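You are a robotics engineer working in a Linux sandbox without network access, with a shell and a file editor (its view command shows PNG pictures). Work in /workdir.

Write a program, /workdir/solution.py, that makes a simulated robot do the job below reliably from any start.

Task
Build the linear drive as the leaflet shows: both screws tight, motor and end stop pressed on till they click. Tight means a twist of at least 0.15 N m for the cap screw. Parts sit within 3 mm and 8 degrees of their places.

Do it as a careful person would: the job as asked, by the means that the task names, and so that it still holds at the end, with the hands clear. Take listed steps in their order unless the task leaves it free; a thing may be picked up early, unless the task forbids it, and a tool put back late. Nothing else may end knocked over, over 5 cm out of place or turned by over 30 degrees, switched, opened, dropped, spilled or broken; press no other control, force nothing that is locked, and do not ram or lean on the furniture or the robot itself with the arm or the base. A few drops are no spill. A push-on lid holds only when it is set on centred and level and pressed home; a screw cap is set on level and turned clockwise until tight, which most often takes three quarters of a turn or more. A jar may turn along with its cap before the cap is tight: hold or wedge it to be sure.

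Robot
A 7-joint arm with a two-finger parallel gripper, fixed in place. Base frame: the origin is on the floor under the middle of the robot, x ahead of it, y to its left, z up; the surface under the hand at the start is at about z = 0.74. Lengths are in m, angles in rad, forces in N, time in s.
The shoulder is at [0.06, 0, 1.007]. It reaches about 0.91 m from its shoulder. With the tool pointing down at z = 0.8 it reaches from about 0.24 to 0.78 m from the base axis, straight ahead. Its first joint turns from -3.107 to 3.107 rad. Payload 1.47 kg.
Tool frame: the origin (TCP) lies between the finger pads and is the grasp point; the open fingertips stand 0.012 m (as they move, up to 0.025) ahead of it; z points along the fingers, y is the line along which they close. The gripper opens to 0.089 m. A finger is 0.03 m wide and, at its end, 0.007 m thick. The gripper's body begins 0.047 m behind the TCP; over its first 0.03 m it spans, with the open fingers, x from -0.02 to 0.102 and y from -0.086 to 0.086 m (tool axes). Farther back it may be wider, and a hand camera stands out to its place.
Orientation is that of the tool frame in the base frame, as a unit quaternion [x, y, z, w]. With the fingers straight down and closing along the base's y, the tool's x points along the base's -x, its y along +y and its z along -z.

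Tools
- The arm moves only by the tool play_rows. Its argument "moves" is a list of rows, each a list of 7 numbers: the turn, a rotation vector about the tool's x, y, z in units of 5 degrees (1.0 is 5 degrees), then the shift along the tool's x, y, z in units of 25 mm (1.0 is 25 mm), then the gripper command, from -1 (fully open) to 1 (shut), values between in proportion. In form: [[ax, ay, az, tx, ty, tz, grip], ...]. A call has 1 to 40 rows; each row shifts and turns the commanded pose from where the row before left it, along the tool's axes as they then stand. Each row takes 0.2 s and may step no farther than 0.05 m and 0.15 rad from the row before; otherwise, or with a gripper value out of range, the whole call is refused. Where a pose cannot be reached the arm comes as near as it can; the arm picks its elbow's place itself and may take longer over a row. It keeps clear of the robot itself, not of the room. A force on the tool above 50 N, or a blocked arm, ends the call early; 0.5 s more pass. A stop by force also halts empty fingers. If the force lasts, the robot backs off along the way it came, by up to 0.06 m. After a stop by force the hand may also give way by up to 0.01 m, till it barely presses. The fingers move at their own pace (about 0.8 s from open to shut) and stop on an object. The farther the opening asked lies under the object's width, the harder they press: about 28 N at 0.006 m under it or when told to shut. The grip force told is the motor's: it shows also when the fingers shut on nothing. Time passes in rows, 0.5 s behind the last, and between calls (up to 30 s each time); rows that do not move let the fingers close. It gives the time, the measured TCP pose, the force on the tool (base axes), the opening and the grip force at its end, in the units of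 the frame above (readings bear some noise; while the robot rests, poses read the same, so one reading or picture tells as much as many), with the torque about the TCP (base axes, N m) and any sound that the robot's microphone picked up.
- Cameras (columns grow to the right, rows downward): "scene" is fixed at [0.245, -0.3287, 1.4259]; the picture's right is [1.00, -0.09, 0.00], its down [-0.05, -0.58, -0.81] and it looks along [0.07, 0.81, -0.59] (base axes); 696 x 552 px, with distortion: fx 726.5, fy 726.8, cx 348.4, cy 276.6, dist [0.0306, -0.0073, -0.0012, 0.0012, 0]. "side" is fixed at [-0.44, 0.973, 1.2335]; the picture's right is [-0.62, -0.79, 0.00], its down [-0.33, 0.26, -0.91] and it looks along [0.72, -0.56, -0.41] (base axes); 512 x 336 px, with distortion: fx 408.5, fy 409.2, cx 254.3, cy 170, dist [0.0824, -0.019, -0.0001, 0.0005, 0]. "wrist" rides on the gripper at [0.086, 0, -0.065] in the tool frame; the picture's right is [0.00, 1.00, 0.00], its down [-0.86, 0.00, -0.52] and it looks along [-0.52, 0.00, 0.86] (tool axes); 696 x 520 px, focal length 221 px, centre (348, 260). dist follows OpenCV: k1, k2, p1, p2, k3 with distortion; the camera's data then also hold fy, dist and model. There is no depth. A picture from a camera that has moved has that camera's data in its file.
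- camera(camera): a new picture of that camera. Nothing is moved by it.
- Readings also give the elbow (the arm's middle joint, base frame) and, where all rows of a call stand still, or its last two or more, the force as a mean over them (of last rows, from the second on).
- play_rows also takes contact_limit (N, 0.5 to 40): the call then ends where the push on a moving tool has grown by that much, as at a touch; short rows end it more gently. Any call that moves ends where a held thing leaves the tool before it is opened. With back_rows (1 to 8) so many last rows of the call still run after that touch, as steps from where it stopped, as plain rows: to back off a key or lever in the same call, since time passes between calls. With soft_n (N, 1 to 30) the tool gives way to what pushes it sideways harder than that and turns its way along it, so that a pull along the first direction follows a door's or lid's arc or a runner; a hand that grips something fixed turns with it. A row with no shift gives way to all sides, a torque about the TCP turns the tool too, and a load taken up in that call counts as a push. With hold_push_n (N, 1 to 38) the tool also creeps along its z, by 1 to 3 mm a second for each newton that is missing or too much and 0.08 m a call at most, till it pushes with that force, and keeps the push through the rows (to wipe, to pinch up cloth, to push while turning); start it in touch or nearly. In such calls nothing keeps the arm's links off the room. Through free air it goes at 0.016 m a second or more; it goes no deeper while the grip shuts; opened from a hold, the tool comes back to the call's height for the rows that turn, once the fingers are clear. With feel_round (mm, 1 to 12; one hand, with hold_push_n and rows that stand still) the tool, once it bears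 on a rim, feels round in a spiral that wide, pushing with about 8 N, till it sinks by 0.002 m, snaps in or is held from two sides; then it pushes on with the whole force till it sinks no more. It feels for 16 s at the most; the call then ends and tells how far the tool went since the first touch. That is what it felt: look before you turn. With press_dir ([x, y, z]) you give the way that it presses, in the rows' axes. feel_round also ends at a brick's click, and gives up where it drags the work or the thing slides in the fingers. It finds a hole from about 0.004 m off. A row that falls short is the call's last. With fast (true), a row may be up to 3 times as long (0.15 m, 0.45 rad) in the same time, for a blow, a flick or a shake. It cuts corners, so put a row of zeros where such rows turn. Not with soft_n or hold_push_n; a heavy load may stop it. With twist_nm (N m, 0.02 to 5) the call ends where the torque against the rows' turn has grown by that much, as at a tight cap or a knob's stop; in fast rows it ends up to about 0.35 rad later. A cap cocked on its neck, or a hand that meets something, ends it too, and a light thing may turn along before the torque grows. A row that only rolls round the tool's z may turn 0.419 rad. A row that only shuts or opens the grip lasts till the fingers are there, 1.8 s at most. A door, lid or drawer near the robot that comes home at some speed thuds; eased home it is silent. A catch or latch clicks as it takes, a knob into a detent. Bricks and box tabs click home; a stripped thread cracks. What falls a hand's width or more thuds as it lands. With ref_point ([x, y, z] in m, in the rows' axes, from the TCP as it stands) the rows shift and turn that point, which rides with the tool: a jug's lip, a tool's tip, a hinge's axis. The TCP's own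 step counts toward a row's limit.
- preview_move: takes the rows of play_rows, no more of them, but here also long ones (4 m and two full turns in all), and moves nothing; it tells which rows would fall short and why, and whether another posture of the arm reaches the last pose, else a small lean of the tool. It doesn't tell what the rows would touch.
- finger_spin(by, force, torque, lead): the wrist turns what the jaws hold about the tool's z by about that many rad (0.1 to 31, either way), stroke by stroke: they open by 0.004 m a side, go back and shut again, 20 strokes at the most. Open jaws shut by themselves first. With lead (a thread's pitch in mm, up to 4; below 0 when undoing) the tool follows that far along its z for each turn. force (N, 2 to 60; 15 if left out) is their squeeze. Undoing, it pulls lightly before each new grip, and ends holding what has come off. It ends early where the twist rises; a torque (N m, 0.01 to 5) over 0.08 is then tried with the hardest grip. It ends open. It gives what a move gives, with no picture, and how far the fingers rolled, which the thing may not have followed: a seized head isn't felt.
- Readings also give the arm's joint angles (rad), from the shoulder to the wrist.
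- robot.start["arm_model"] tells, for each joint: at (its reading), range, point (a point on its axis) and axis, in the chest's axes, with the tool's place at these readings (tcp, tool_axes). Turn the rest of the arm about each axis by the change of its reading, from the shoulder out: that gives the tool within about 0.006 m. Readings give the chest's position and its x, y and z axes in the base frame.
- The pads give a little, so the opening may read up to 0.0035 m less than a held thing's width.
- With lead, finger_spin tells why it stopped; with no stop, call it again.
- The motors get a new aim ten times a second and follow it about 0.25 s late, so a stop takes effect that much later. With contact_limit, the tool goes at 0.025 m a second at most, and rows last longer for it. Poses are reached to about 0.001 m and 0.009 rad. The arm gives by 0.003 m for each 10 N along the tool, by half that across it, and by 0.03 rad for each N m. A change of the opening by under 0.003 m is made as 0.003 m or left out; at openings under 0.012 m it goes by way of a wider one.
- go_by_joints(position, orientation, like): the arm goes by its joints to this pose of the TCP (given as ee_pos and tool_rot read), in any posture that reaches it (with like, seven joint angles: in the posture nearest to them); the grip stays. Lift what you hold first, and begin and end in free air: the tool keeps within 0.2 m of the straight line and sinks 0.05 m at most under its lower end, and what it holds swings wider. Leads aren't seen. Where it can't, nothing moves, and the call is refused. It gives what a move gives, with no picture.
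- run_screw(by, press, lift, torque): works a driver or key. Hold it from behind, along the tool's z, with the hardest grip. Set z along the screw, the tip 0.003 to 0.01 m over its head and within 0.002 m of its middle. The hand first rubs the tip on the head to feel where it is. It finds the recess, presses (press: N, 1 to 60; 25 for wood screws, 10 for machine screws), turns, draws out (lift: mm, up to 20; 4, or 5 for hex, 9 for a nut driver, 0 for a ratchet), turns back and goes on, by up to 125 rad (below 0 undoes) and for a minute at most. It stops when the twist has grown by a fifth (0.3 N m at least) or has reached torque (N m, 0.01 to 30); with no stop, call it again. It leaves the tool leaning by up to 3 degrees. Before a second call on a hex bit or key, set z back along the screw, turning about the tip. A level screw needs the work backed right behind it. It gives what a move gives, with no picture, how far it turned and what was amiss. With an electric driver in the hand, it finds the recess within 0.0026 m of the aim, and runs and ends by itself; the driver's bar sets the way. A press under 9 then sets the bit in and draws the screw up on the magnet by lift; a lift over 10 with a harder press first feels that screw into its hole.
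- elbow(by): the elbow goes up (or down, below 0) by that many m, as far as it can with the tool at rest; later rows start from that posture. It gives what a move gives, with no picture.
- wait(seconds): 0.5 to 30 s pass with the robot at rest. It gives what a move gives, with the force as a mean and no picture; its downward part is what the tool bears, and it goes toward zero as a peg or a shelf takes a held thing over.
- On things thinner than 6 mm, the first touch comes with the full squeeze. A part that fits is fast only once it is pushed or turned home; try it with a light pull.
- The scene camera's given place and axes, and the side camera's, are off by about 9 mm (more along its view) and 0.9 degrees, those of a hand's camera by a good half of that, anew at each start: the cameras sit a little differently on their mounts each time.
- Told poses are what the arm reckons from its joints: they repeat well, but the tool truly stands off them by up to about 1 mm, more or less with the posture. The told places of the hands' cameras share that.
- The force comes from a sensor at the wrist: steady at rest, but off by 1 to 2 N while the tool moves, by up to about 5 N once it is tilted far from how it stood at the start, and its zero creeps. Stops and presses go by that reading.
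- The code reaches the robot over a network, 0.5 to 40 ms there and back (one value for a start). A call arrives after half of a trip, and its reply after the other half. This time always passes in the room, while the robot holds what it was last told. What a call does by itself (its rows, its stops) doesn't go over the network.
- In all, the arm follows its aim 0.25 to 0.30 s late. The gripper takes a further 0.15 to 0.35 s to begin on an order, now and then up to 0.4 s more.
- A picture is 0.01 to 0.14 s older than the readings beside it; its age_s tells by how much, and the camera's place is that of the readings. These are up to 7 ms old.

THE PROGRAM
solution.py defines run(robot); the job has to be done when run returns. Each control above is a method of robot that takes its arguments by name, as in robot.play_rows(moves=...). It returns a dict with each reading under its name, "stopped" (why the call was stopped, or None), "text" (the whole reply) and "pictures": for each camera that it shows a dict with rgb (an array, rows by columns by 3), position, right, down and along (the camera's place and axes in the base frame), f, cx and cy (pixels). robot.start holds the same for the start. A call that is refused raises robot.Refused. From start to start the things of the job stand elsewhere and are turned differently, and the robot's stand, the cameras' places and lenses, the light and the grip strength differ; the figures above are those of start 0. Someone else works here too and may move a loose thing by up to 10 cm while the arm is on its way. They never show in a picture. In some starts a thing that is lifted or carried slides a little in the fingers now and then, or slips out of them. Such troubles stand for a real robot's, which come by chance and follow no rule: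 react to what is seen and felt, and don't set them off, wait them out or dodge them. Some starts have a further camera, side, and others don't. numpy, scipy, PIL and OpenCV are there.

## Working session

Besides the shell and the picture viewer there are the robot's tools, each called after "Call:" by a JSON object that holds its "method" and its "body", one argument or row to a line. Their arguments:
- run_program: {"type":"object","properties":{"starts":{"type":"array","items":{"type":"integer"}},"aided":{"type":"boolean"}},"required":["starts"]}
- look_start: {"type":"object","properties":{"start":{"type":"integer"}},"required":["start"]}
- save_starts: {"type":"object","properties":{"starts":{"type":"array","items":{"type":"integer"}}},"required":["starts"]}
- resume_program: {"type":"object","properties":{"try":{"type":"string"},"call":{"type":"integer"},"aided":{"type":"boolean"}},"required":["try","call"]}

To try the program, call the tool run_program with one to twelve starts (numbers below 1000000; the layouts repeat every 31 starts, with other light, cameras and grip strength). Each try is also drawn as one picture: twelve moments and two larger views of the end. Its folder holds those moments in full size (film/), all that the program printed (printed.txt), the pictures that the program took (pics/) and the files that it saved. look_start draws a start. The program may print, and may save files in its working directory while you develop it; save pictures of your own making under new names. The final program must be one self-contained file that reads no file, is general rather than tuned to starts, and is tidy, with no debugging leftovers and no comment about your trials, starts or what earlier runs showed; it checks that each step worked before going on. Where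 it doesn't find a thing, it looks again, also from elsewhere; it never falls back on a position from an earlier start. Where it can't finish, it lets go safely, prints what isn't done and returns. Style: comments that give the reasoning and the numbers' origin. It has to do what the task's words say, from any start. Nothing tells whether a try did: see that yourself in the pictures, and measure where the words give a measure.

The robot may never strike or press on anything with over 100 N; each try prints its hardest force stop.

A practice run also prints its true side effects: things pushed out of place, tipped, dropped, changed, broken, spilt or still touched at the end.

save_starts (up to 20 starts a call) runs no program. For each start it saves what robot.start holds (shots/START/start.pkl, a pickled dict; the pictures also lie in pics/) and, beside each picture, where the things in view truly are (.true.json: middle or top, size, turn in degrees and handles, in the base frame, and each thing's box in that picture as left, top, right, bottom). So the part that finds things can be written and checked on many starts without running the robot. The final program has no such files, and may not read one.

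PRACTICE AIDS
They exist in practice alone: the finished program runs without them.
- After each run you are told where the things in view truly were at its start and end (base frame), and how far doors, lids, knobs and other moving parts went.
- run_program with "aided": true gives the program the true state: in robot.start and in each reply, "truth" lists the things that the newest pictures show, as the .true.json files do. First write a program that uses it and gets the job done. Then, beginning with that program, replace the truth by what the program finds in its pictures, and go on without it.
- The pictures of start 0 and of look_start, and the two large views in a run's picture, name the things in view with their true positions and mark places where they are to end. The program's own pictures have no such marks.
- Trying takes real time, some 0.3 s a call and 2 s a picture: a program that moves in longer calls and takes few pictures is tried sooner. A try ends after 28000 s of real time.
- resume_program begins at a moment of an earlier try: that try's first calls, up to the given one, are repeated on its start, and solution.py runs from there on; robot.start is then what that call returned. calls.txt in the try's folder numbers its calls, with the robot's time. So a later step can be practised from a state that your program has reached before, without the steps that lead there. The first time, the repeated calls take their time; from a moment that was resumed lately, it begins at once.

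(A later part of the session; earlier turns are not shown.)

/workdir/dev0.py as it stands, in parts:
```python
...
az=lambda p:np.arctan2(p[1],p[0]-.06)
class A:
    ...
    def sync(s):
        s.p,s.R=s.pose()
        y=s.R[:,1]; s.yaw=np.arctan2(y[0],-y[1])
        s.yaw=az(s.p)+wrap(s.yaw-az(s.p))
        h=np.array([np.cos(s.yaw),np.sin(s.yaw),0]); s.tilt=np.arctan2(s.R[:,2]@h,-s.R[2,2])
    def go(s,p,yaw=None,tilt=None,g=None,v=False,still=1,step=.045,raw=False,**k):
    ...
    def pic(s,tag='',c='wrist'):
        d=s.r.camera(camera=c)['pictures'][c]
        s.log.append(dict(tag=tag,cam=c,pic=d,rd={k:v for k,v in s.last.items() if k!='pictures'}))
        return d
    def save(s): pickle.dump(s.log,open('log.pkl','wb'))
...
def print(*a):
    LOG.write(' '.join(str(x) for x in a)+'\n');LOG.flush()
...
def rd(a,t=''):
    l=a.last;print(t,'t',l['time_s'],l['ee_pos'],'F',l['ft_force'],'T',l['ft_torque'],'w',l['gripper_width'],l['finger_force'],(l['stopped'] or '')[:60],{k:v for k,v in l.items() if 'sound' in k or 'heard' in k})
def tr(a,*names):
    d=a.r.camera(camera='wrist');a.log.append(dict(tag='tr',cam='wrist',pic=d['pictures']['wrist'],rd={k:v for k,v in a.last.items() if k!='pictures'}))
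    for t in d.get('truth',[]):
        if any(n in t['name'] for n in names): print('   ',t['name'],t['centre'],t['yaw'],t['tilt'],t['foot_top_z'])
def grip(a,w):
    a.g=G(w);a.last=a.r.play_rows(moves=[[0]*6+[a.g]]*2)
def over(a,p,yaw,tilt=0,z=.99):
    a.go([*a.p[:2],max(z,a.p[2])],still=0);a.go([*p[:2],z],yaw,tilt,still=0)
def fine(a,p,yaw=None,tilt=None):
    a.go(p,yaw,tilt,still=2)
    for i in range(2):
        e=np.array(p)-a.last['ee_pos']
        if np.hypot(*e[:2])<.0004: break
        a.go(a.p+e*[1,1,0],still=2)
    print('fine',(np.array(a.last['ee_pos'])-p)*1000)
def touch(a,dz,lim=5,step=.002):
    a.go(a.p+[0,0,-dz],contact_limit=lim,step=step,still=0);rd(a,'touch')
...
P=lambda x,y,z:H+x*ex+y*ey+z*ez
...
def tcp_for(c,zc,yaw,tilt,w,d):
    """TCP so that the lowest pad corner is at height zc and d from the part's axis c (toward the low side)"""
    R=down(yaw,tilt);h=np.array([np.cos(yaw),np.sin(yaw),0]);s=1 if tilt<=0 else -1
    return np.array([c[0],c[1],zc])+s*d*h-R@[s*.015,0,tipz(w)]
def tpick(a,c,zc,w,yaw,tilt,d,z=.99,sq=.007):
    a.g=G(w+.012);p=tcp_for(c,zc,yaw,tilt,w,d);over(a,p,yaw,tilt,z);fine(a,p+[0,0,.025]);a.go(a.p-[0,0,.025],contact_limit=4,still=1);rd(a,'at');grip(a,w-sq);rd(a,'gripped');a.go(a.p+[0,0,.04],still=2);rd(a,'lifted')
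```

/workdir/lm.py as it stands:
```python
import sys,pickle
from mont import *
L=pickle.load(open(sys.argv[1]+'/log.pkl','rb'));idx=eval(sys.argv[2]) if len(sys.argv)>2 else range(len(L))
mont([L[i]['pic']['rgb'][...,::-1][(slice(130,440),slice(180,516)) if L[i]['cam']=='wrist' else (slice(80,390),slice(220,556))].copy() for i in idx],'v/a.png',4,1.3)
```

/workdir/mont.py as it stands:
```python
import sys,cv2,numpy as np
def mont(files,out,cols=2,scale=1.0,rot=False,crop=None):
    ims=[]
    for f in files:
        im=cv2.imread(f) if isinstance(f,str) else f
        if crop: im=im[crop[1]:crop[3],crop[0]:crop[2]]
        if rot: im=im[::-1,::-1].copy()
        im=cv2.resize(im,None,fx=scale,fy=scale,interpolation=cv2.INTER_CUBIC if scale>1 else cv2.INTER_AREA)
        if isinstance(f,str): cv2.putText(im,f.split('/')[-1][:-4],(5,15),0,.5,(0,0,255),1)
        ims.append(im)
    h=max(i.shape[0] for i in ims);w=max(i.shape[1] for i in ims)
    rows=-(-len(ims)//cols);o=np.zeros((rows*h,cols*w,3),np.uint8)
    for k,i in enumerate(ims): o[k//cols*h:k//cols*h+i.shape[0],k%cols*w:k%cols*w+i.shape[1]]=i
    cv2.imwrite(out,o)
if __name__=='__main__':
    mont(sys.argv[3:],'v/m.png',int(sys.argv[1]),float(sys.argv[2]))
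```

```bash
cd /workdir; cat runs/014_start0/log.txt; python lm.py runs/014_start0
```

```text
fine [ 0.1405  0.625  -0.2   ]
    cap screw [0.407, 0.466, 0.797] 161.0 0 [0.786, 0.807]
    cap screw [0.273, 0.495, 0.797] -67.0 0 [0.786, 0.807]
    tee handled hex key [0.407, 0.467, 0.866] 60.0 0 [0.812, 0.92]
 t 236.4 [0.4067, 0.4667, 0.9258] F [-0.2, -0.2, -1.3] T [0.03, -0.05, 0.0] w 0.018 27.8  {}
time_s: 294.6
ee_pos: [0.4055, 0.4641, 0.9238]
tool_rot: [0.716, -0.698, -0.001, -0.001]
ft_force: [-0.6, -0.1, -1.0]
ft_torque: [0.02, -0.1, 0.01]
gripper_width: 0.018
finger_force: 28.0
joint angles: [0.925, 0.398, 0.005, 1.642, -0.002, 1.098, 2.478]
elbow: [0.157, 0.1299, 1.257]
chest position: [0.0001, -0.0001, 1.0069]
chest axes: [[1.0, 0.0, 0.0], [0.0, 1.0, 0.0], [0.0, 0.0, 1.0]]
turned: 9.844
{'stopped': None, 'time_s': 294.6, 'ee_pos': [0.4055, 0.4641, 0.9238], 'tool_rot': [0.716, -0.698, -0.001, -0.001], 'ft_force': [-0.6, -0.1, -1.0], 'ft_torque': [0.02, -0.1, 0.01], 'gripper_width': 0.018, 'finger_force': 28.0, 'joint angles': [0.925, 0.398, 0.005, 1.642, -0.002, 1.098, 2.478], 'elbow': [0.157, 0.1299, 1.257], 'chest position': [0.0001, -0.0001, 1.0069], 'chest axes': [[1.0, 0.0, 0.0], [0.0, 1.0, 0.0], [0.0, 0.0, 1.0]], 'turned': 9.844, 'truth': [{'name': 'brass pinion', 'centre': [0.363, 0.457, 0.774], 'size': [0.04, 0.039, 0.024], 'yaw': -45.0, 'tilt': 0, 'foot_top_z': [0.762, 0.786]}, {'name': 'short threaded spindle', 'centre': [0.327, 0.496, 0.842], 'size': [0.02, 0.02, 0.18], 'yaw': -41.0, 'tilt': 1, 'foot_top_z': [0.751, 0.932]}, {'name': 'blue housing cover', 'centre': [0.34, 0.481, 0.795], 'size': [0.136, 0.096, 0.016], 'yaw': -45.0, 'tilt': 0, 'foot_top_z': [0.787, 0.803]}, {'name': 'large orange ball bearing', 'centre': [0.077, 0.569, 0.746], 'size':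 [0.042, 0.042, 0.012], 'yaw': -134.0, 'tilt': 0, 'foot_top_z': [0.74, 0.752]}, {'name': 'red buffer ring', 'centre': [0.274, 0.251, 0.745], 'size': [0.046, 0.046, 0.01], 'yaw': 35.0, 'tilt': 0, 'foot_top_z': [0.74, 0.75]}, {'name': 'bronze half nut', 'centre': [0.097, 0.397, 0.753], 'size': [0.015, 0.03, 0.026], 'yaw': 125.0, 'tilt': 0, 'foot_top_z': [0.74, 0.766]}, {'name': 'bronze half nut', 'centre': [0.269, 0.409, 0.753], 'size': [0.015, 0.03, 0.026], 'yaw': -129.0, 'tilt': 0, 'foot_top_z': [0.74, 0.766]}, {'name': 'green nut carriage', 'centre': [0.576, 0.434, 0.757], 'size': [0.04, 0.056, 0.034], 'yaw': -151.0, 'tilt': 0, 'foot_top_z': [0.74, 0.774]}, {'name': 'cap screw', 'centre': [0.407, 0.466, 0.795], 'size': [0.013, 0.013, 0.021], 'yaw': -172.0, 'tilt': 0, 'foot_top_z': [0.784, 0.805]}, {'name': 'cap screw', 'centre': [0.273, 0.495, 0.797], 'size': [0.013, 0.013, 0.021], 'yaw': -67.0, 'tilt': 0, 'foot_top_z': [0.786, 0.807]}, {'name': 'yellow end stop', 'centre': [0.641, 0.4, 0.749], 'size': [0.026, 0.026, 0.018], 'yaw': -142.0, 'tilt': 0, 'foot_top_z': [0.74, 0.758]}, {'name': 'black motor', 'centre': [0.448, 0.499, 0.778], 'size': [0.037, 0.037, 0.076], 'yaw': 179.0, 'tilt': 0, 'foot_top_z': [0.74, 0.816]}, {'name': 'tee handled hex key', 'centre': [0.406, 0.464, 0.864], 'size': [0.076, 0.018, 0.108], 'yaw': -89.0, 'tilt': 0, 'foot_top_z': [0.81, 0.918]}, {'name': 'gear housing', 'centre': [0.34, 0.481, 0.77], 'size': [0.136, 0.096, 0.05], 'yaw': -45.0, 'tilt': 0, 'foot_top_z': [0.745, 0.795]}, {'name': 'leaflet', 'centre': [0.533, 0.717, 0.873], 'size': [0.42, 0.193, 0.265], 'yaw': -52.0, 'tilt': 0, 'foot_top_z': [0.74, 1.005]}], 'pictures': {}}
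    blue housing cover [0.34, 0.481, 0.795] -45.0 0 [0.787, 0.803]
    cap screw [0.407, 0.466, 0.795] -172.0 0 [0.784, 0.805]
    cap screw [0.273, 0.495, 0.797] -67.0 0 [0.786, 0.807]
    tee handled hex key [0.406, 0.464, 0.864] -89.0 0 [0.81, 0.918]
    gear housing [0.34, 0.481, 0.77] -45.0 0 [0.745, 0.795]
 t 296.3 [0.4054, 0.4641, 0.9436] F [0.2, 0.0, -0.9] T [0.01, 0.02, 0.01] w 0.018 27.6  {}
fine [ 0.5595 -0.025  -0.8   ]
    cap screw [0.407, 0.466, 0.795] -172.0 0 [0.784, 0.805]
    cap screw [0.273, 0.495, 0.797] -67.0 0 [0.786, 0.807]
    tee handled hex key [0.274, 0.495, 0.866] 60.0 0 [0.811, 0.92]
 t 311.2 [0.2739, 0.4949, 0.9252] F [-0.3, 0.4, -0.9] T [-0.06, -0.07, 0.01] w 0.018 28.6  {}
time_s: 366.8
ee_pos: [0.273, 0.4951, 0.9207]
tool_rot: [0.813, -0.582, 0.002, 0.005]
ft_force: [0.4, 0.1, -1.2]
ft_torque: [0.0, 0.03, 0.01]
gripper_width: 0.018
finger_force: 28.0
joint angles: [1.035, 0.279, 0.143, 1.824, -0.047, 1.052, 2.44]
elbow: [0.12, 0.1159, 1.274]
chest position: [0.0001, -0.0001, 1.0069]
chest axes: [[1.0, 0.0, 0.0], [0.0, 1.0, 0.0], [0.0, 0.0, 1.0]]
turned: 10.716
{'stopped': None, 'time_s': 366.8, 'ee_pos': [0.273, 0.4951, 0.9207], 'tool_rot': [0.813, -0.582, 0.002, 0.005], 'ft_force': [0.4, 0.1, -1.2], 'ft_torque': [0.0, 0.03, 0.01], 'gripper_width': 0.018, 'finger_force': 28.0, 'joint angles': [1.035, 0.279, 0.143, 1.824, -0.047, 1.052, 2.44], 'elbow': [0.12, 0.1159, 1.274], 'chest position': [0.0001, -0.0001, 1.0069], 'chest axes': [[1.0, 0.0, 0.0], [0.0, 1.0, 0.0], [0.0, 0.0, 1.0]], 'turned': 10.716, 'truth': [{'name': 'white gear wheel', 'centre': [0.325, 0.495, 0.773], 'size': [0.075, 0.075, 0.023], 'yaw': -41.0, 'tilt': 0, 'foot_top_z': [0.762, 0.785]}, {'name': 'brass pinion', 'centre': [0.363, 0.457, 0.774], 'size': [0.04, 0.039,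 0.024], 'yaw': -45.0, 'tilt': 0, 'foot_top_z': [0.762, 0.786]}, {'name': 'short threaded spindle', 'centre': [0.326, 0.495, 0.842], 'size': [0.02, 0.02, 0.18], 'yaw': -41.0, 'tilt': 1, 'foot_top_z': [0.751, 0.932]}, {'name': 'blue housing cover', 'centre': [0.339, 0.48, 0.795], 'size': [0.136, 0.096, 0.016], 'yaw': -45.0, 'tilt': 0, 'foot_top_z': [0.787, 0.803]}, {'name': 'large orange ball bearing', 'centre': [0.077, 0.569, 0.746], 'size': [0.042, 0.042, 0.012], 'yaw': -134.0, 'tilt': 0, 'foot_top_z': [0.74, 0.752]}, {'name': 'red buffer ring', 'centre': [0.274, 0.251, 0.745], 'size': [0.046, 0.046, 0.01], 'yaw': 35.0, 'tilt': 0, 'foot_top_z': [0.74, 0.75]}, {'name': 'bronze half nut', 'centre': [0.097, 0.397, 0.753], 'size': [0.015, 0.03, 0.026], 'yaw': 125.0, 'tilt': 0, 'foot_top_z': [0.74, 0.766]}, {'name': 'bronze half nut', 'centre': [0.269, 0.409, 0.753], 'size': [0.015, 0.03, 0.026], 'yaw': -129.0, 'tilt': 0, 'foot_top_z': [0.74, 0.766]}, {'name': 'green nut carriage', 'centre': [0.576, 0.434, 0.757], 'size': [0.04, 0.056, 0.034], 'yaw': -151.0, 'tilt': 0, 'foot_top_z': [0.74, 0.774]}, {'name': 'cap screw', 'centre': [0.407, 0.466, 0.795], 'size': [0.013, 0.013, 0.021], 'yaw': -172.0, 'tilt': 0, 'foot_top_z': [0.784, 0.805]}, {'name': 'cap screw', 'centre': [0.273, 0.494, 0.795], 'size': [0.013, 0.013, 0.021], 'yaw': -15.0, 'tilt': 0, 'foot_top_z': [0.784, 0.805]}, {'name': 'yellow end stop', 'centre': [0.641, 0.4, 0.749], 'size': [0.026, 0.026, 0.018], 'yaw': -142.0, 'tilt': 0, 'foot_top_z': [0.74, 0.758]}, {'name': 'black motor', 'centre': [0.448, 0.499, 0.778], 'size': [0.037, 0.037, 0.076], 'yaw': 179.0, 'tilt': 0, 'foot_top_z': [0.74, 0.816]}, {'name': 'tee handled hex key', 'centre': [0.273, 0.495, 0.861], 'size': [0.076, 0.018, 0.108], 'yaw': -71.0, 'tilt':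 0, 'foot_top_z': [0.807, 0.915]}, {'name': 'gear housing', 'centre': [0.339, 0.48, 0.77], 'size': [0.136, 0.096, 0.05], 'yaw': -45.0, 'tilt': 0, 'foot_top_z': [0.745, 0.795]}, {'name': 'leaflet', 'centre': [0.533, 0.717, 0.873], 'size': [0.42, 0.193, 0.265], 'yaw': -52.0, 'tilt': 0, 'foot_top_z': [0.74, 1.005]}], 'pictures': {}}
    blue housing cover [0.339, 0.48, 0.795] -45.0 0 [0.787, 0.803]
    cap screw [0.407, 0.466, 0.795] -172.0 0 [0.784, 0.805]
    cap screw [0.273, 0.494, 0.795] -15.0 0 [0.784, 0.805]
    tee handled hex key [0.273, 0.495, 0.861] -71.0 0 [0.807, 0.915]
    gear housing [0.339, 0.48, 0.77] -45.0 0 [0.745, 0.795]
 t 368.4 [0.2739, 0.4945, 0.9407] F [-0.2, 0.1, -1.3] T [-0.01, -0.04, 0.0] w 0.018 27.9  {}
```

View /workdir/v/a.png

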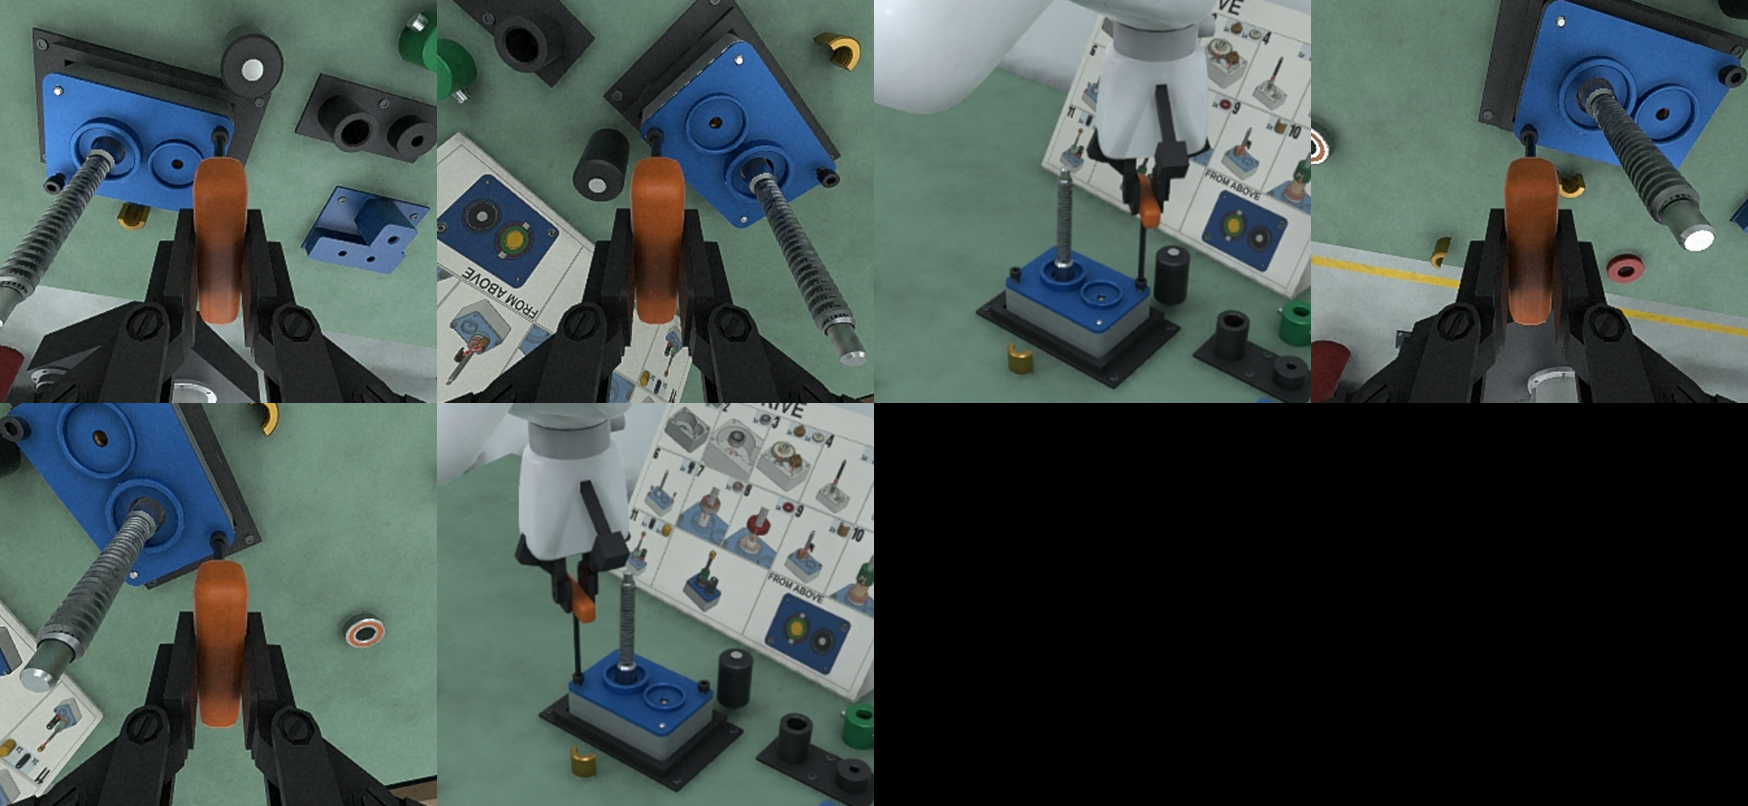

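```bash
cd /workdir; cat > solution.py <<'EOF'
import sys; sys.path.insert(0,'/workdir')
from dev0 import *
def run(robot):
    a=A.__new__(A);a.r=robot;a.log=[];a.g=1;a.last=robot.wait(seconds=.5);a.sync();r=np.radians
    off=np.array([.0006,0,0])
    for h,yaw in ((P(-.0573,-.0369,0),az(P(0,0,0))),(P(.0573,.0369,0),az(P(0,0,0)))):
        p=h+off+[0,0,.805+.114]
        if h[0]>.35: over(a,p,yaw,0,1.06);a.go(p+[0,0,.015],contact_limit=4,step=.02)
        for k in range(6):
            fine(a,p+[0,0,.005],yaw if k==0 else None,0);rd(a)
            a.last=robot.run_screw(by=60,press=10,lift=5,torque=.3);print({k:v for k,v in a.last.items() if k not in('text','truth','elbow','chest position','chest axes')});print(a.last['text'][a.last['text'].find('chest axes'):]);a.sync();tr(a,'screw','key')
            a.go(a.p+[0,0,.005],step=.01,contact_limit=8);rd(a)
            if a.r and 'tight' in str(a.last.get('stopped')): break
            p[2]=a.p[2]-.008
    a.go(a.p+[0,0,.14])
    a.save()
EOF
tail -3 runs/014_start0/calls.txt
```

```text
171 366.8 s camera
172 366.9 s camera
173 368.4 s play_rows
```

Call:
{"method": "resume_program", "body": {
  "try": "runs/014_start0",
  "call": 173,
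  "aided": true
}}

```text
start 0: the program ran to its end; ended at 1004 s after 68 calls; force stops 0; side effects: drive key is still touched; picture: runs/015_start0/film.png
truly, at the start (base frame, m): small black ball bearing middle [0.001, 0.637, 0.745], turned -68.0 degrees; white gear wheel middle [0.156, 0.513, 0.751], turned -1.0 degrees; brass pinion middle [0.182, 0.39, 0.752], turned -76.0 degrees; short threaded spindle middle [0.495, 0.41, 0.835], turned -45.0 degrees; blue housing cover middle [0.13, 0.697, 0.748], turned -103.0 degrees; large orange ball bearing middle [0.077, 0.569, 0.746], turned -134.0 degrees; red buffer ring middle [0.274, 0.251, 0.745], turned 35.0 degrees; bronze half nut middle [0.097, 0.397, 0.753], turned 125.0 degrees; bronze half nut middle [0.269, 0.409, 0.753], turned -129.0 degrees; green nut carriage middle [0.576, 0.434, 0.757], turned -151.0 degrees; cap screw middle [0.384, 0.613, 0.75], turned 138.0 degrees; cap screw middle [0.509, 0.488, 0.75], turned -147.0 degrees; yellow end stop middle [0.641, 0.4, 0.749], turned -142.0 degrees; black motor middle [0.448, 0.499, 0.778], turned 179.0 degrees; gear housing middle [0.339, 0.481, 0.77], turned -45.0 degrees; tee handled hex key middle [0.495, 0.276, 0.798], turned -45.0 degrees
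truly, at the end (base frame, m): white gear wheel middle [0.325, 0.496, 0.773], turned -41.0 degrees; short threaded spindle middle [0.326, 0.496, 0.842], turned -43.0 degrees; blue housing cover middle [0.339, 0.481, 0.795], turned -45.0 degrees; large orange ball bearing middle [0.077, 0.569, 0.746], turned -134.0 degrees; red buffer ring middle [0.274, 0.251, 0.745], turned 35.0 degrees; bronze half nut middle [0.097, 0.397, 0.753], turned 125.0 degrees; bronze half nut middle [0.269, 0.409, 0.753], turned -129.0 degrees; green nut carriage middle [0.576, 0.434, 0.757], turned -151.0 degrees; cap screw middle [0.406, 0.466, 0.789], turned 131.0 degrees; cap screw middle [0.273, 0.496, 0.789], turned -98.0 degrees; yellow end stop middle [0.641, 0.4, 0.749], turned -142.0 degrees; black motor middle [0.448, 0.499, 0.778], turned 179.0 degrees; tee handled hex key middle [0.406, 0.467, 0.994], turned 132.0 degrees; gear housing middle [0.339, 0.481, 0.77], turned -45.0 degrees; leaflet middle [0.533, 0.717, 0.873], turned -52.0 degrees
```

```bash
cd /workdir; cat runs/015_start0/log.txt
```

```text
fine [-0.5405  0.775   0.    ]
 t 376.2 [0.2728, 0.4957, 0.924] F [0.4, 0.3, -0.9] T [-0.05, 0.03, 0.0] w 0.018 28.1  {}
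{'stopped': None, 'time_s': 440.7, 'ee_pos': [0.272, 0.4932, 0.9182], 'tool_rot': [0.781, -0.625, 0.003, 0.005], 'ft_force': [-0.1, -0.2, -1.1], 'ft_torque': [0.02, -0.02, 0.0], 'gripper_width': 0.018, 'finger_force': 27.7, 'joint angles': [1.03, 0.278, 0.152, 1.834, -0.052, 1.044, 2.55], 'turned': 4.206, 'pictures': {}}
chest axes: [[1.0, 0.0, 0.0], [0.0, 1.0, 0.0], [0.0, 0.0, 1.0]]
turned: 4.206
    cap screw [0.407, 0.466, 0.795] -172.0 0 [0.784, 0.805]
    cap screw [0.273, 0.494, 0.793] -21.0 0 [0.783, 0.804]
    tee handled hex key [0.272, 0.493, 0.859] -77.0 0 [0.804, 0.913]
 t 441.6 [0.2731, 0.4935, 0.9233] F [-0.2, 0.1, -1.2] T [-0.02, -0.05, 0.0] w 0.018 28.3  {}
fine [-0.0405  0.375  -0.3   ]
 t 443.9 [0.2733, 0.4953, 0.9199] F [0.1, -0.2, -0.7] T [0.02, 0.0, 0.0] w 0.018 27.9  {}
{'stopped': None, 'time_s': 504.6, 'ee_pos': [0.2718, 0.4923, 0.9194], 'tool_rot': [0.812, -0.584, 0.003, 0.005], 'ft_force': [-0.5, 0.3, -0.9], 'ft_torque': [-0.05, -0.08, 0.0], 'gripper_width': 0.018, 'finger_force': 27.6, 'joint angles': [1.023, 0.272, 0.159, 1.84, -0.054, 1.045, 2.449], 'turned': 11.065, 'pictures': {}}
chest axes: [[1.0, 0.0, 0.0], [0.0, 1.0, 0.0], [0.0, 0.0, 1.0]]
turned: 11.065
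    cap screw [0.407, 0.466, 0.795] -172.0 0 [0.784, 0.805]
    cap screw [0.273, 0.494, 0.791] -89.0 0 [0.78, 0.801]
    tee handled hex key [0.272, 0.492, 0.86] -71.0 0 [0.806, 0.914]
 t 505.5 [0.272, 0.4926, 0.9249] F [-0.4, 0.2, -1.1] T [-0.03, -0.08, 0.0] w 0.018 27.4  {}
fine [ 0.0595 -0.125   0.2   ]
 t 506.7 [0.2734, 0.4948, 0.9216] F [-0.2, -0.1, -0.4] T [0.0, -0.05, 0.0] w 0.018 27.8  {}
{'stopped': 'the bit has found no recess', 'time_s': 569.3, 'ee_pos': [0.2712, 0.4975, 0.9142], 'tool_rot': [0.56, 0.829, 0.001, 0.0], 'ft_force': [-0.7, 0.2, 0.0], 'mean force': [-0.42, -0.15, 2.07], 'ft_torque': [-0.04, -0.07, 0.0], 'gripper_width': 0.018, 'finger_force': 27.9, 'joint angles': [0.665, 0.326, 0.562, 1.838, -0.199, 1.033, -0.648], 'turned': 0.0, 'pictures': {}}
chest axes: [[1.0, 0.0, 0.0], [0.0, 1.0, 0.0], [0.0, 0.0, 1.0]]
turned: 0.0
stopped: the bit has found no recess
    cap screw [0.407, 0.466, 0.795] -172.0 0 [0.784, 0.805]
    cap screw [0.273, 0.495, 0.79] 118.0 0 [0.78, 0.801]
    tee handled hex key [0.272, 0.497, 0.855] 112.0 1 [0.8, 0.909]
 t 570.3 [0.2713, 0.497, 0.9194] F [-0.6, 0.1, -0.6] T [-0.01, -0.1, 0.0] w 0.018 28.3  {}
fine [ 0.3595 -0.125   0.1   ]
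 t 571.4 [0.2737, 0.4948, 0.9163] F [-0.2, 0.3, -1.1] T [-0.04, -0.04, 0.0] w 0.018 28.0  {}
{'stopped': 'the bit has found no recess', 'time_s': 634.0, 'ee_pos': [0.2703, 0.4969, 0.9134], 'tool_rot': [-0.338, 0.941, -0.002, -0.004], 'ft_force': [-0.3, 0.2, -0.8], 'mean force': [-0.19, 0.0, 2.05], 'ft_torque': [-0.02, -0.05, 0.0], 'gripper_width': 0.018, 'finger_force': 27.9, 'joint angles': [0.41, 0.415, 0.871, 1.82, -0.354, 1.08, -2.417], 'turned': 0.0, 'pictures': {}}
chest axes: [[1.0, 0.0, 0.0], [0.0, 1.0, 0.0], [0.0, 0.0, 1.0]]
turned: 0.0
stopped: the bit has found no recess
    cap screw [0.407, 0.466, 0.795] -172.0 0 [0.784, 0.805]
    cap screw [0.273, 0.495, 0.789] -64.0 0 [0.779, 0.8]
    tee handled hex key [0.27, 0.497, 0.854] -141.0 0 [0.8, 0.908]
 t 634.9 [0.2702, 0.4969, 0.9183] F [-0.2, 0.2, -0.7] T [-0.02, -0.04, -0.01] w 0.018 27.9  {}
fine [ 0.4595 -0.325   0.    ]
 t 638.3 [0.2738, 0.4946, 0.9154] F [-0.5, 0.0, -1.0] T [0.01, -0.09, 0.0] w 0.018 28.7  {}
{'stopped': 'the twist has grown', 'time_s': 684.2, 'ee_pos': [0.2724, 0.4952, 0.9085], 'tool_rot': [0.697, 0.717, 0.008, 0.0], 'ft_force': [-0.5, 0.0, 0.6], 'ft_torque': [-0.02, -0.1, 0.0], 'gripper_width': 0.018, 'finger_force': 28.1, 'joint angles': [0.693, 0.312, 0.525, 1.868, -0.19, 0.998, -0.302], 'turned': 0.593, 'pictures': {}}
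chest axes: [[1.0, 0.0, 0.0], [0.0, 1.0, 0.0], [0.0, 0.0, 1.0]]
turned: 0.593
stopped: the twist has grown
    cap screw [0.407, 0.466, 0.795] -172.0 0 [0.784, 0.805]
    cap screw [0.273, 0.495, 0.789] -88.0 0 [0.779, 0.8]
    tee handled hex key [0.273, 0.495, 0.849] 92.0 0 [0.795, 0.903]
 t 685.2 [0.2727, 0.495, 0.9131] F [-0.3, 0.0, -0.4] T [0.0, -0.06, -0.01] w 0.018 27.8  {}
fine [0.2595 0.175  0.6   ]
 t 686.3 [0.2736, 0.4951, 0.9111] F [0.2, 1.7, -0.5] T [0.17, -0.08, -0.01] w 0.018 28.5  {}
{'stopped': 'the twist has grown', 'time_s': 695.2, 'ee_pos': [0.2723, 0.4961, 0.9085], 'tool_rot': [0.758, 0.653, 0.004, 0.002], 'ft_force': [-0.4, -0.1, 0.6], 'ft_torque': [-0.02, -0.06, 0.0], 'gripper_width': 0.018, 'finger_force': 28.0, 'joint angles': [0.717, 0.318, 0.501, 1.854, -0.187, 1.011, -0.126], 'turned': 0.07, 'pictures': {}}
chest axes: [[1.0, 0.0, 0.0], [0.0, 1.0, 0.0], [0.0, 0.0, 1.0]]
turned: 0.07
stopped: the twist has grown
    cap screw [0.406, 0.465, 0.795] -172.0 0 [0.784, 0.805]
    cap screw [0.273, 0.496, 0.789] -98.0 0 [0.779, 0.8]
    tee handled hex key [0.273, 0.496, 0.849] 82.0 1 [0.795, 0.903]
 t 696.2 [0.2726, 0.496, 0.9135] F [-0.3, 0.2, -0.8] T [-0.02, -0.06, -0.01] w 0.018 28.3  {}
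fine [-0.0595  0.025  -0.2   ]
 t 708.7 [0.4065, 0.4661, 0.9238] F [-0.4, 0.0, -0.8] T [0.01, -0.08, 0.0] w 0.018 27.5  {}
{'stopped': None, 'time_s': 776.2, 'ee_pos': [0.4068, 0.4656, 0.9216], 'tool_rot': [0.71, -0.704, 0.006, 0.011], 'ft_force': [-0.5, -0.3, -1.1], 'ft_torque': [0.05, -0.09, -0.01], 'gripper_width': 0.018, 'finger_force': 27.8, 'joint angles': [0.815, 0.429, 0.145, 1.604, -0.075, 1.136, 2.543], 'turned': 4.381, 'pictures': {}}
chest axes: [[1.0, 0.0, 0.0], [0.0, 1.0, 0.0], [0.0, 0.0, 1.0]]
turned: 4.381
    cap screw [0.406, 0.466, 0.793] 173.0 0 [0.783, 0.804]
    cap screw [0.273, 0.496, 0.789] -98.0 0 [0.779, 0.8]
    tee handled hex key [0.407, 0.465, 0.862] -89.0 1 [0.808, 0.917]
 t 777.2 [0.4076, 0.465, 0.9265] F [-0.2, 0.2, -0.6] T [-0.03, -0.04, -0.01] w 0.018 27.8  {}
fine [ 0.3405 -0.575   0.5   ]
 t 780.6 [0.4069, 0.4655, 0.9241] F [-0.1, 0.3, -0.8] T [-0.04, -0.03, -0.01] w 0.018 27.8  {}
{'stopped': None, 'time_s': 838.6, 'ee_pos': [0.4062, 0.4644, 0.917], 'tool_rot': [-0.678, 0.735, -0.005, -0.009], 'ft_force': [-0.1, -0.2, -1.5], 'ft_torque': [0.03, -0.03, -0.01], 'gripper_width': 0.018, 'finger_force': 28.1, 'joint angles': [0.899, 0.422, 0.04, 1.625, -0.026, 1.115, 2.601], 'turned': 3.159, 'pictures': {}}
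chest axes: [[1.0, 0.0, 0.0], [0.0, 1.0, 0.0], [0.0, 0.0, 1.0]]
turned: 3.159
    cap screw [0.406, 0.466, 0.792] -156.0 0 [0.782, 0.803]
    cap screw [0.273, 0.496, 0.789] -98.0 0 [0.779, 0.8]
    tee handled hex key [0.406, 0.464, 0.858] -95.0 0 [0.804, 0.912]
 t 839.6 [0.4057, 0.4634, 0.9229] F [-0.3, 0.2, -0.9] T [-0.02, -0.05, 0.0] w 0.018 27.8  {}
fine [ 0.4405  0.725  -0.1   ]
 t 843.0 [0.407, 0.4668, 0.9189] F [-0.4, -0.3, -0.5] T [0.05, -0.07, -0.01] w 0.018 27.7  {}
{'stopped': None, 'time_s': 916.5, 'ee_pos': [0.4063, 0.4629, 0.9154], 'tool_rot': [-0.67, 0.743, 0.003, -0.005], 'ft_force': [-0.4, -0.1, -0.8], 'ft_torque': [0.01, -0.06, -0.01], 'gripper_width': 0.018, 'finger_force': 28.0, 'joint angles': [0.941, 0.412, -0.017, 1.646, 0.016, 1.094, 2.592], 'turned': 2.81, 'pictures': {}}
chest axes: [[1.0, 0.0, 0.0], [0.0, 1.0, 0.0], [0.0, 0.0, 1.0]]
turned: 2.81
    cap screw [0.406, 0.466, 0.791] -98.0 0 [0.781, 0.802]
    cap screw [0.273, 0.496, 0.789] -98.0 0 [0.779, 0.8]
    tee handled hex key [0.406, 0.464, 0.856] -96.0 1 [0.802, 0.911]
 t 917.5 [0.4058, 0.4627, 0.9207] F [-0.5, -0.2, -0.5] T [0.02, -0.09, -0.01] w 0.018 27.6  {}
fine [-0.0595 -0.375   0.4   ]
 t 919.8 [0.4065, 0.4657, 0.9178] F [-0.1, -0.1, -0.8] T [0.0, -0.02, 0.0] w 0.018 28.1  {}
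{'stopped': 'the twist has grown', 'time_s': 966.4, 'ee_pos': [0.4062, 0.4648, 0.9082], 'tool_rot': [-0.661, 0.75, -0.004, -0.006], 'ft_force': [-0.1, -0.6, 1.2], 'ft_torque': [0.0, -0.08, 0.04], 'gripper_width': 0.018, 'finger_force': 27.8, 'joint angles': [0.977, 0.428, -0.054, 1.644, 0.021, 1.084, 2.615], 'turned': 4.8, 'pictures': {}}
chest axes: [[1.0, 0.0, 0.0], [0.0, 1.0, 0.0], [0.0, 0.0, 1.0]]
turned: 4.8
stopped: the twist has grown
    cap screw [0.406, 0.466, 0.789] 149.0 0 [0.779, 0.8]
    cap screw [0.273, 0.496, 0.789] -98.0 0 [0.779, 0.8]
    tee handled hex key [0.406, 0.465, 0.849] -97.0 0 [0.795, 0.903]
go 1 [ 0.  -0.5 -4.9] [-0.0023 -0.0056 -0.0029] None [0.976, 0.422, -0.054, 1.653, 0.023, 1.077, 2.611] [1.7, 2.0, -6.9]
 t 967.4 [0.4062, 0.4643, 0.9083] F [1.7, 2.0, -6.9] T [0.26, -0.2, 0.06] w 0.018 28.0  {}
go 1 [ 0.14 -1.38  3.  ] [-0.0078  0.0118  0.0013] None [0.974, 0.429, -0.054, 1.641, 0.024, 1.087, 2.609] [-1.3, -2.7, -2.8]
fine [-0.2595  0.025   2.9   ]
 t 970.8 [0.4063, 0.4661, 0.9082] F [-2.1, -3.5, -2.2] T [-0.35, 0.08, 0.05] w 0.018 27.7  {}
{'stopped': 'the twist has grown', 'time_s': 988.3, 'ee_pos': [0.4063, 0.4665, 0.9079], 'tool_rot': [0.35, 0.937, 0.004, -0.007], 'ft_force': [-0.3, -0.1, 0.5], 'ft_torque': [0.01, -0.11, -0.01], 'gripper_width': 0.018, 'finger_force': 27.9, 'joint angles': [0.447, 0.483, 0.583, 1.655, -0.276, 1.086, -1.321], 'turned': 0.07, 'pictures': {}}
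chest axes: [[1.0, 0.0, 0.0], [0.0, 1.0, 0.0], [0.0, 0.0, 1.0]]
turned: 0.07
stopped: the twist has grown
    cap screw [0.406, 0.466, 0.789] 141.0 0 [0.779, 0.8]
    cap screw [0.273, 0.496, 0.789] -98.0 0 [0.779, 0.8]
    tee handled hex key [0.406, 0.466, 0.849] 139.0 0 [0.795, 0.903]
 t 989.2 [0.4061, 0.4664, 0.913] F [-0.2, -0.3, -0.7] T [0.04, -0.05, -0.01] w 0.018 28.2  {}
go 1 [-0.36  0.92  1.9 ] [ 0.0009  0.0082 -0.0019] None [0.454, 0.483, 0.581, 1.641, -0.281, 1.103, -1.318] [-1.6, 1.3, 2.6]
go 1 [-0.82  1.55  1.8 ] [-0.0021  0.0115 -0.0019] None [0.45, 0.48, 0.583, 1.646, -0.278, 1.098, -1.319] [-1.9, 1.8, 3.0]
go 1 [-0.98  1.97  1.8 ] [ 0.0005  0.0126 -0.0019] None [0.449, 0.482, 0.583, 1.644, -0.276, 1.1, -1.323] [-2.4, 1.8, 3.0]
fine [-0.1595  0.425   1.8   ]
 t 992.6 [0.4064, 0.4665, 0.9117] F [-2.4, 1.8, 3.0] T [0.28, 0.2, -0.01] w 0.018 28.2  {}
{'stopped': 'the twist has grown', 'time_s': 1001.8, 'ee_pos': [0.4075, 0.4663, 0.9079], 'tool_rot': [0.411, 0.912, 0.001, -0.011], 'ft_force': [-0.6, -1.2, 0.9], 'ft_torque': [0.05, -0.06, -0.01], 'gripper_width': 0.018, 'finger_force': 27.6, 'joint angles': [0.463, 0.485, 0.562, 1.644, -0.258, 1.093, -1.203], 'turned': 0.0, 'pictures': {}}
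chest axes: [[1.0, 0.0, 0.0], [0.0, 1.0, 0.0], [0.0, 0.0, 1.0]]
turned: 0.0
stopped: the twist has grown
    cap screw [0.406, 0.466, 0.789] 131.0 0 [0.779, 0.8]
    cap screw [0.273, 0.496, 0.789] -98.0 0 [0.779, 0.8]
    tee handled hex key [0.407, 0.466, 0.849] 132.0 0 [0.795, 0.903]
 t 1002.8 [0.4068, 0.4666, 0.9128] F [-0.6, 0.0, -0.5] T [0.0, -0.1, -0.01] w 0.018 28.2  {}
```

```bash
cd /workdir; ls -l --time-style=full-iso runs/014_start0 runs/015_start0 | grep -v film/; ls -l --time-style=full-iso runs/015_start0/pics | head -30 | awk '{print $7,$9}' | grep png; ls -l --time-style=full-iso runs/006_start*/{solution.py,log.pkl}
```

```text
runs/014_start0:
total 7780
-rw-r--r-- 1 agent agent    3489 1970-01-01 00:00:00.000000000 +0000 calls.txt
drwxr-xr-x 2 agent agent    4096 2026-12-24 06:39:42.317818782 +0000 film
-rw-r--r-- 1 agent agent 1275841 1970-01-01 00:00:00.000000000 +0000 film.png
-rw-r--r-- 1 agent agent 6663986 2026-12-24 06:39:28.721819393 +0000 log.pkl
-rw-r--r-- 1 agent agent    7735 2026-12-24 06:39:28.715281259 +0000 log.txt
drwxr-xr-x 2 agent agent    4096 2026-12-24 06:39:27.881823949 +0000 pics
-rw-r--r-- 1 agent agent       0 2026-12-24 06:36:24.831459276 +0000 printed.txt
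-rw-r--r-- 1 agent agent     774 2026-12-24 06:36:24.535140142 +0000 solution.py

runs/015_start0:
total 14016
-rw-r--r-- 1 agent agent     4948 1970-01-01 00:00:00.000000000 +0000 calls.txt
drwxr-xr-x 2 agent agent     4096 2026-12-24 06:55:56.541775031 +0000 film
-rw-r--r-- 1 agent agent  1242390 1970-01-01 00:00:00.000000000 +0000 film.png
-rw-r--r-- 1 agent agent 13072863 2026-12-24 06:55:33.197776079 +0000 log.pkl
-rw-r--r-- 1 agent agent    10677 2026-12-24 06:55:32.303943153 +0000 log.txt
drwxr-xr-x 2 agent agent     4096 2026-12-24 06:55:30.994715530 +0000 pics
-rw-r--r-- 1 agent agent        0 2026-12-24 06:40:27.322822177 +0000 printed.txt
-rw-r--r-- 1 agent agent      955 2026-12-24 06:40:27.021363991 +0000 solution.py
00:00:00.000000000 218_wrist.png
00:00:00.000000000 224_wrist.png
00:00:00.000000000 229_wrist.png
00:00:00.000000000 234_wrist.png
00:00:00.000000000 241_wrist.png
00:00:00.000000000 245_wrist.png
00:00:00.000000000 254_wrist.png
00:00:00.000000000 261_wrist.png
00:00:00.000000000 268_wrist.png
00:00:00.000000000 274_wrist.png
00:00:00.000000000 280_wrist.png
00:00:00.000000000 286_wrist.png
-rw-r--r-- 1 agent agent 20703627 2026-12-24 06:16:32.505881197 +0000 runs/006_start0/log.pkl
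-rw-r--r-- 1 agent agent     1122 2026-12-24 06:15:57.357693131 +0000 runs/006_start0/solution.py
-rw-r--r-- 1 agent agent 20704241 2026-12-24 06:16:31.545881240 +0000 runs/006_start3/log.pkl
-rw-r--r-- 1 agent agent     1122 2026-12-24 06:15:56.114669220 +0000 runs/006_start3/solution.py
-rw-r--r-- 1 agent agent 20703508 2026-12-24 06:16:33.485881153 +0000 runs/006_start6/log.pkl
-rw-r--r-- 1 agent agent     1122 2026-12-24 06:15:54.145729897 +0000 runs/006_start6/solution.py
```

```bash
cd /workdir
cat > solution.py <<'EOF'
import sys; sys.path.insert(0,'/workdir')
from dev0 import *
def run(robot):
    a=A.__new__(A);a.r=robot;a.log=[];a.g=1;a.last=robot.wait(seconds=.5);a.sync();r=np.radians
    off=np.array([.0006,0,0]);S=P(-.02,0,0)+off
    K=P(.255,-.035,0)
    fine(a,K+[0,0,.93]);a.go(K+[0,0,.855],contact_limit=5,step=.005);rd(a,'key');grip(a,.035);tr(a,'key');a.go(a.p+[0,0,.12])
    for c,w,n,zs,yp in (((.07715,.5684),.042,'orange',.792,r(238)),((.2738,.2503),.046,'ring',.804,r(160))):
        tpick(a,c,.7415,w,yp,r(-38),.005,z=1.0);tr(a,n)
        p=tcp_for(S,.9415,r(212),r(-38),w,.005)
        over(a,p,r(212),r(-38),z=.99);fine(a,p);tr(a,n,'spindle')
        a.go(p+[0,0,-.04],contact_limit=4,step=.005);rd(a);tr(a,n,'spindle')
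        a.go([*p[:2],p[2]-.9415+zs+.02],contact_limit=4,step=.005);rd(a);tr(a,n,'spindle')
        touch(a,.022,5,.002);tr(a,n,'spindle');a.pic('s','scene')
        grip(a,w+.012);tr(a,n,'spindle');a.go(a.p-a.R[:,2]*.06,contact_limit=5);rd(a);tr(a,n)
    a.save()
EOF
```

```text
(no output)
```

Call:
{"method": "resume_program", "body": {
  "try": "runs/013_start0",
  "call": 150,
  "aided": true
}}

```text
start 0: the program ran to its end; ended at 301 s after 56 calls; force stops 0; side effects: none; picture: runs/016_start0/film.png
truly, at the start (base frame, m): small black ball bearing middle [0.001, 0.637, 0.745], turned -68.0 degrees; white gear wheel middle [0.156, 0.513, 0.751], turned -1.0 degrees; brass pinion middle [0.182, 0.39, 0.752], turned -76.0 degrees; short threaded spindle middle [0.495, 0.41, 0.835], turned -45.0 degrees; blue housing cover middle [0.13, 0.697, 0.748], turned -103.0 degrees; large orange ball bearing middle [0.077, 0.569, 0.746], turned -134.0 degrees; red buffer ring middle [0.274, 0.251, 0.745], turned 35.0 degrees; bronze half nut middle [0.097, 0.397, 0.753], turned 125.0 degrees; bronze half nut middle [0.269, 0.409, 0.753], turned -129.0 degrees; green nut carriage middle [0.576, 0.434, 0.757], turned -151.0 degrees; cap screw middle [0.384, 0.613, 0.75], turned 138.0 degrees; cap screw middle [0.509, 0.488, 0.75], turned -147.0 degrees; yellow end stop middle [0.641, 0.4, 0.749], turned -142.0 degrees; black motor middle [0.448, 0.499, 0.778], turned 179.0 degrees; gear housing middle [0.339, 0.481, 0.77], turned -45.0 degrees; tee handled hex key middle [0.495, 0.276, 0.798], turned -45.0 degrees
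truly, at the end (base frame, m): short threaded spindle middle [0.327, 0.495, 0.842], turned -41.0 degrees; blue housing cover middle [0.34, 0.481, 0.795], turned -45.0 degrees; large orange ball bearing middle [0.326, 0.495, 0.802], turned -158.0 degrees; red buffer ring middle [0.326, 0.495, 0.813], turned 87.0 degrees; bronze half nut middle [0.097, 0.397, 0.753], turned 125.0 degrees; bronze half nut middle [0.269, 0.409, 0.753], turned -129.0 degrees; green nut carriage middle [0.576, 0.434, 0.757], turned -151.0 degrees; cap screw middle [0.407, 0.466, 0.797], turned 161.0 degrees; cap screw middle [0.273, 0.495, 0.797], turned -67.0 degrees; yellow end stop middle [0.641, 0.4, 0.749], turned -142.0 degrees; black motor middle [0.448, 0.499, 0.778], turned 179.0 degrees; gear housing middle [0.34, 0.481, 0.77], turned -45.0 degrees; tee handled hex key middle [0.495, 0.275, 0.798], turned -45.0 degrees; leaflet middle [0.533, 0.717, 0.873], turned -52.0 degrees
```

```bash
cd /workdir; cut -c1-220 runs/016_start0/log.txt; python lm.py runs/016_start0 "[1,2,3,4,5,6,7,8,10,11,13,14]"
```

```text
fine [0.1865 0.561  0.1   ]
go 16 [ 0.49 -0.54  2.9 ] [-0.0052 -0.0017 -0.    ] stopped in row 17: the force on the tool changed by as much as was asked; the commanded pose now lies on the row's line, as far along as the tool got [0.365, 0.288, 0.2
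key t 229.9 [0.4954, 0.2749, 0.8579] F [-0.3, 0.6, -0.1] T [0.05, -0.04, 0.0] w 0.018 28.2 stopped in row 17: the force on the tool changed by as much  {}
    tee handled hex key [0.495, 0.275, 0.798] -45.0 0 [0.744, 0.852]
fine [0.0525 0.2654 0.0267]
at t 245.9 [0.0724, 0.5619, 0.7695] F [-0.6, 0.3, -0.2] T [-0.03, -0.09, -0.05] w 0.0539 0.1  {}
gripped t 247.9 [0.0725, 0.5619, 0.7697] F [-0.6, -0.1, -0.1] T [0.0, -0.11, -0.06] w 0.0418 27.2  {}
lifted t 249.0 [0.0731, 0.5619, 0.809] F [-0.4, 0.3, -0.6] T [-0.04, -0.06, -0.03] w 0.0418 26.8  {}
    large orange ball bearing [0.077, 0.569, 0.785] -134.0 0 [0.779, 0.791]
fine [-0.1425 -0.2396  0.3267]
    short threaded spindle [0.327, 0.496, 0.842] -41.0 1 [0.751, 0.932]
    large orange ball bearing [0.326, 0.494, 0.946] -160.0 0 [0.94, 0.952]
 t 256.4 [0.3195, 0.4903, 0.9292] F [-0.6, -0.1, -0.8] T [0.01, -0.09, -0.01] w 0.0418 27.5  {}
    short threaded spindle [0.327, 0.495, 0.842] -41.0 1 [0.751, 0.932]
    large orange ball bearing [0.326, 0.495, 0.906] -160.0 0 [0.9, 0.912]
 t 260.8 [0.3186, 0.4907, 0.8404] F [-0.4, 0.6, -0.4] T [-0.03, -0.1, -0.06] w 0.0418 27.4  {}
    short threaded spindle [0.326, 0.495, 0.842] -41.0 0 [0.752, 0.932]
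    large orange ball bearing [0.325, 0.495, 0.817] -160.0 0 [0.811, 0.823]
go 12 [-0.34  0.36 13.03] [ 0.0008 -0.0045  0.0005] stopped in row 9: the force on the tool changed by as much as was asked; the commanded pose now lies on the row's line, as far along as the tool got [0.606, 0.351, 0.53
touch t 263.1 [0.3189, 0.4909, 0.8309] F [-0.6, -0.1, 0.8] T [-0.04, -0.07, -0.03] w 0.0418 26.7 stopped in row 9: the force on the tool changed by as much a {}
    short threaded spindle [0.326, 0.495, 0.842] -41.0 1 [0.751, 0.932]
    large orange ball bearing [0.326, 0.495, 0.807] -159.0 0 [0.801, 0.813]
    short threaded spindle [0.327, 0.496, 0.842] -41.0 1 [0.751, 0.932]
    large orange ball bearing [0.326, 0.495, 0.802] -159.0 0 [0.796, 0.808]
 t 267.7 [0.2874, 0.4705, 0.8775] F [-0.7, -0.2, -0.5] T [0.05, -0.14, -0.02] w 0.0539 0.1  {}
    large orange ball bearing [0.326, 0.495, 0.802] -159.0 0 [0.796, 0.808]
fine [-0.6089  0.3555  0.3132]
at t 276.9 [0.2662, 0.2538, 0.7688] F [-0.6, -0.2, -0.9] T [0.0, -0.18, 0.04] w 0.058 0.0  {}
gripped t 278.8 [0.2662, 0.254, 0.769] F [-0.6, -0.1, 0.1] T [0.01, -0.18, 0.03] w 0.0456 26.8  {}
lifted t 279.9 [0.2663, 0.2537, 0.8085] F [-0.7, -0.1, -0.9] T [-0.02, -0.15, 0.03] w 0.0456 27.1  {}
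    large orange ball bearing [0.326, 0.495, 0.802] -159.0 0 [0.796, 0.808]
    red buffer ring [0.274, 0.251, 0.785] 35.0 1 [0.779, 0.79]
fine [ 0.9014  0.0003 -0.3868]
    short threaded spindle [0.327, 0.496, 0.842] -41.0 1 [0.751, 0.932]
    large orange ball bearing [0.326, 0.495, 0.802] -159.0 0 [0.796, 0.808]
    red buffer ring [0.327, 0.495, 0.945] 87.0 0 [0.94, 0.95]
 t 289.5 [0.3202, 0.4896, 0.9288] F [-0.5, 0.1, -0.5] T [0.01, -0.11, -0.02] w 0.0456 27.2  {}
    short threaded spindle [0.327, 0.496, 0.842] -41.0 1 [0.751, 0.932]
    large orange ball bearing [0.326, 0.495, 0.802] -159.0 0 [0.796, 0.808]
    red buffer ring [0.328, 0.494, 0.905] 87.0 0 [0.9, 0.91]
 t 293.5 [0.3198, 0.4898, 0.8517] F [-0.3, -0.4, -0.4] T [0.05, -0.08, 0.02] w 0.0456 26.9  {}
    short threaded spindle [0.327, 0.496, 0.842] -41.0 1 [0.751, 0.932]
    large orange ball bearing [0.326, 0.495, 0.802] -159.0 0 [0.796, 0.808]
    red buffer ring [0.327, 0.494, 0.828] 87.0 0 [0.823, 0.833]
go 12 [-0.4  -0.4   7.41] [ 0.0003  0.0047 -0.0002] stopped in row 11: the force on the tool changed by as much as was asked; the commanded pose now lies on the row's line, as far along as the tool got [0.602, 0.333, 0.5
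touch t 296.4 [0.3191, 0.4903, 0.8369] F [-0.7, -0.3, 0.5] T [0.04, -0.1, -0.01] w 0.0456 26.8 stopped in row 11: the force on the tool changed by as much  {}
    short threaded spindle [0.327, 0.495, 0.842] -41.0 1 [0.751, 0.932]
    large orange ball bearing [0.326, 0.495, 0.802] -158.0 0 [0.796, 0.808]
    red buffer ring [0.326, 0.494, 0.813] 87.0 0 [0.808, 0.818]
    short threaded spindle [0.327, 0.495, 0.842] -41.0 1 [0.751, 0.932]
    large orange ball bearing [0.326, 0.495, 0.802] -158.0 0 [0.796, 0.808]
    red buffer ring [0.326, 0.495, 0.813] 87.0 0 [0.808, 0.818]
 t 300.9 [0.2882, 0.4698, 0.8841] F [-0.4, 0.1, -0.1] T [0.0, -0.08, -0.02] w 0.0583 0.0  {}
    large orange ball bearing [0.326, 0.495, 0.802] -158.0 0 [0.796, 0.808]
    red buffer ring [0.326, 0.495, 0.813] 87.0 0 [0.808, 0.818]
```

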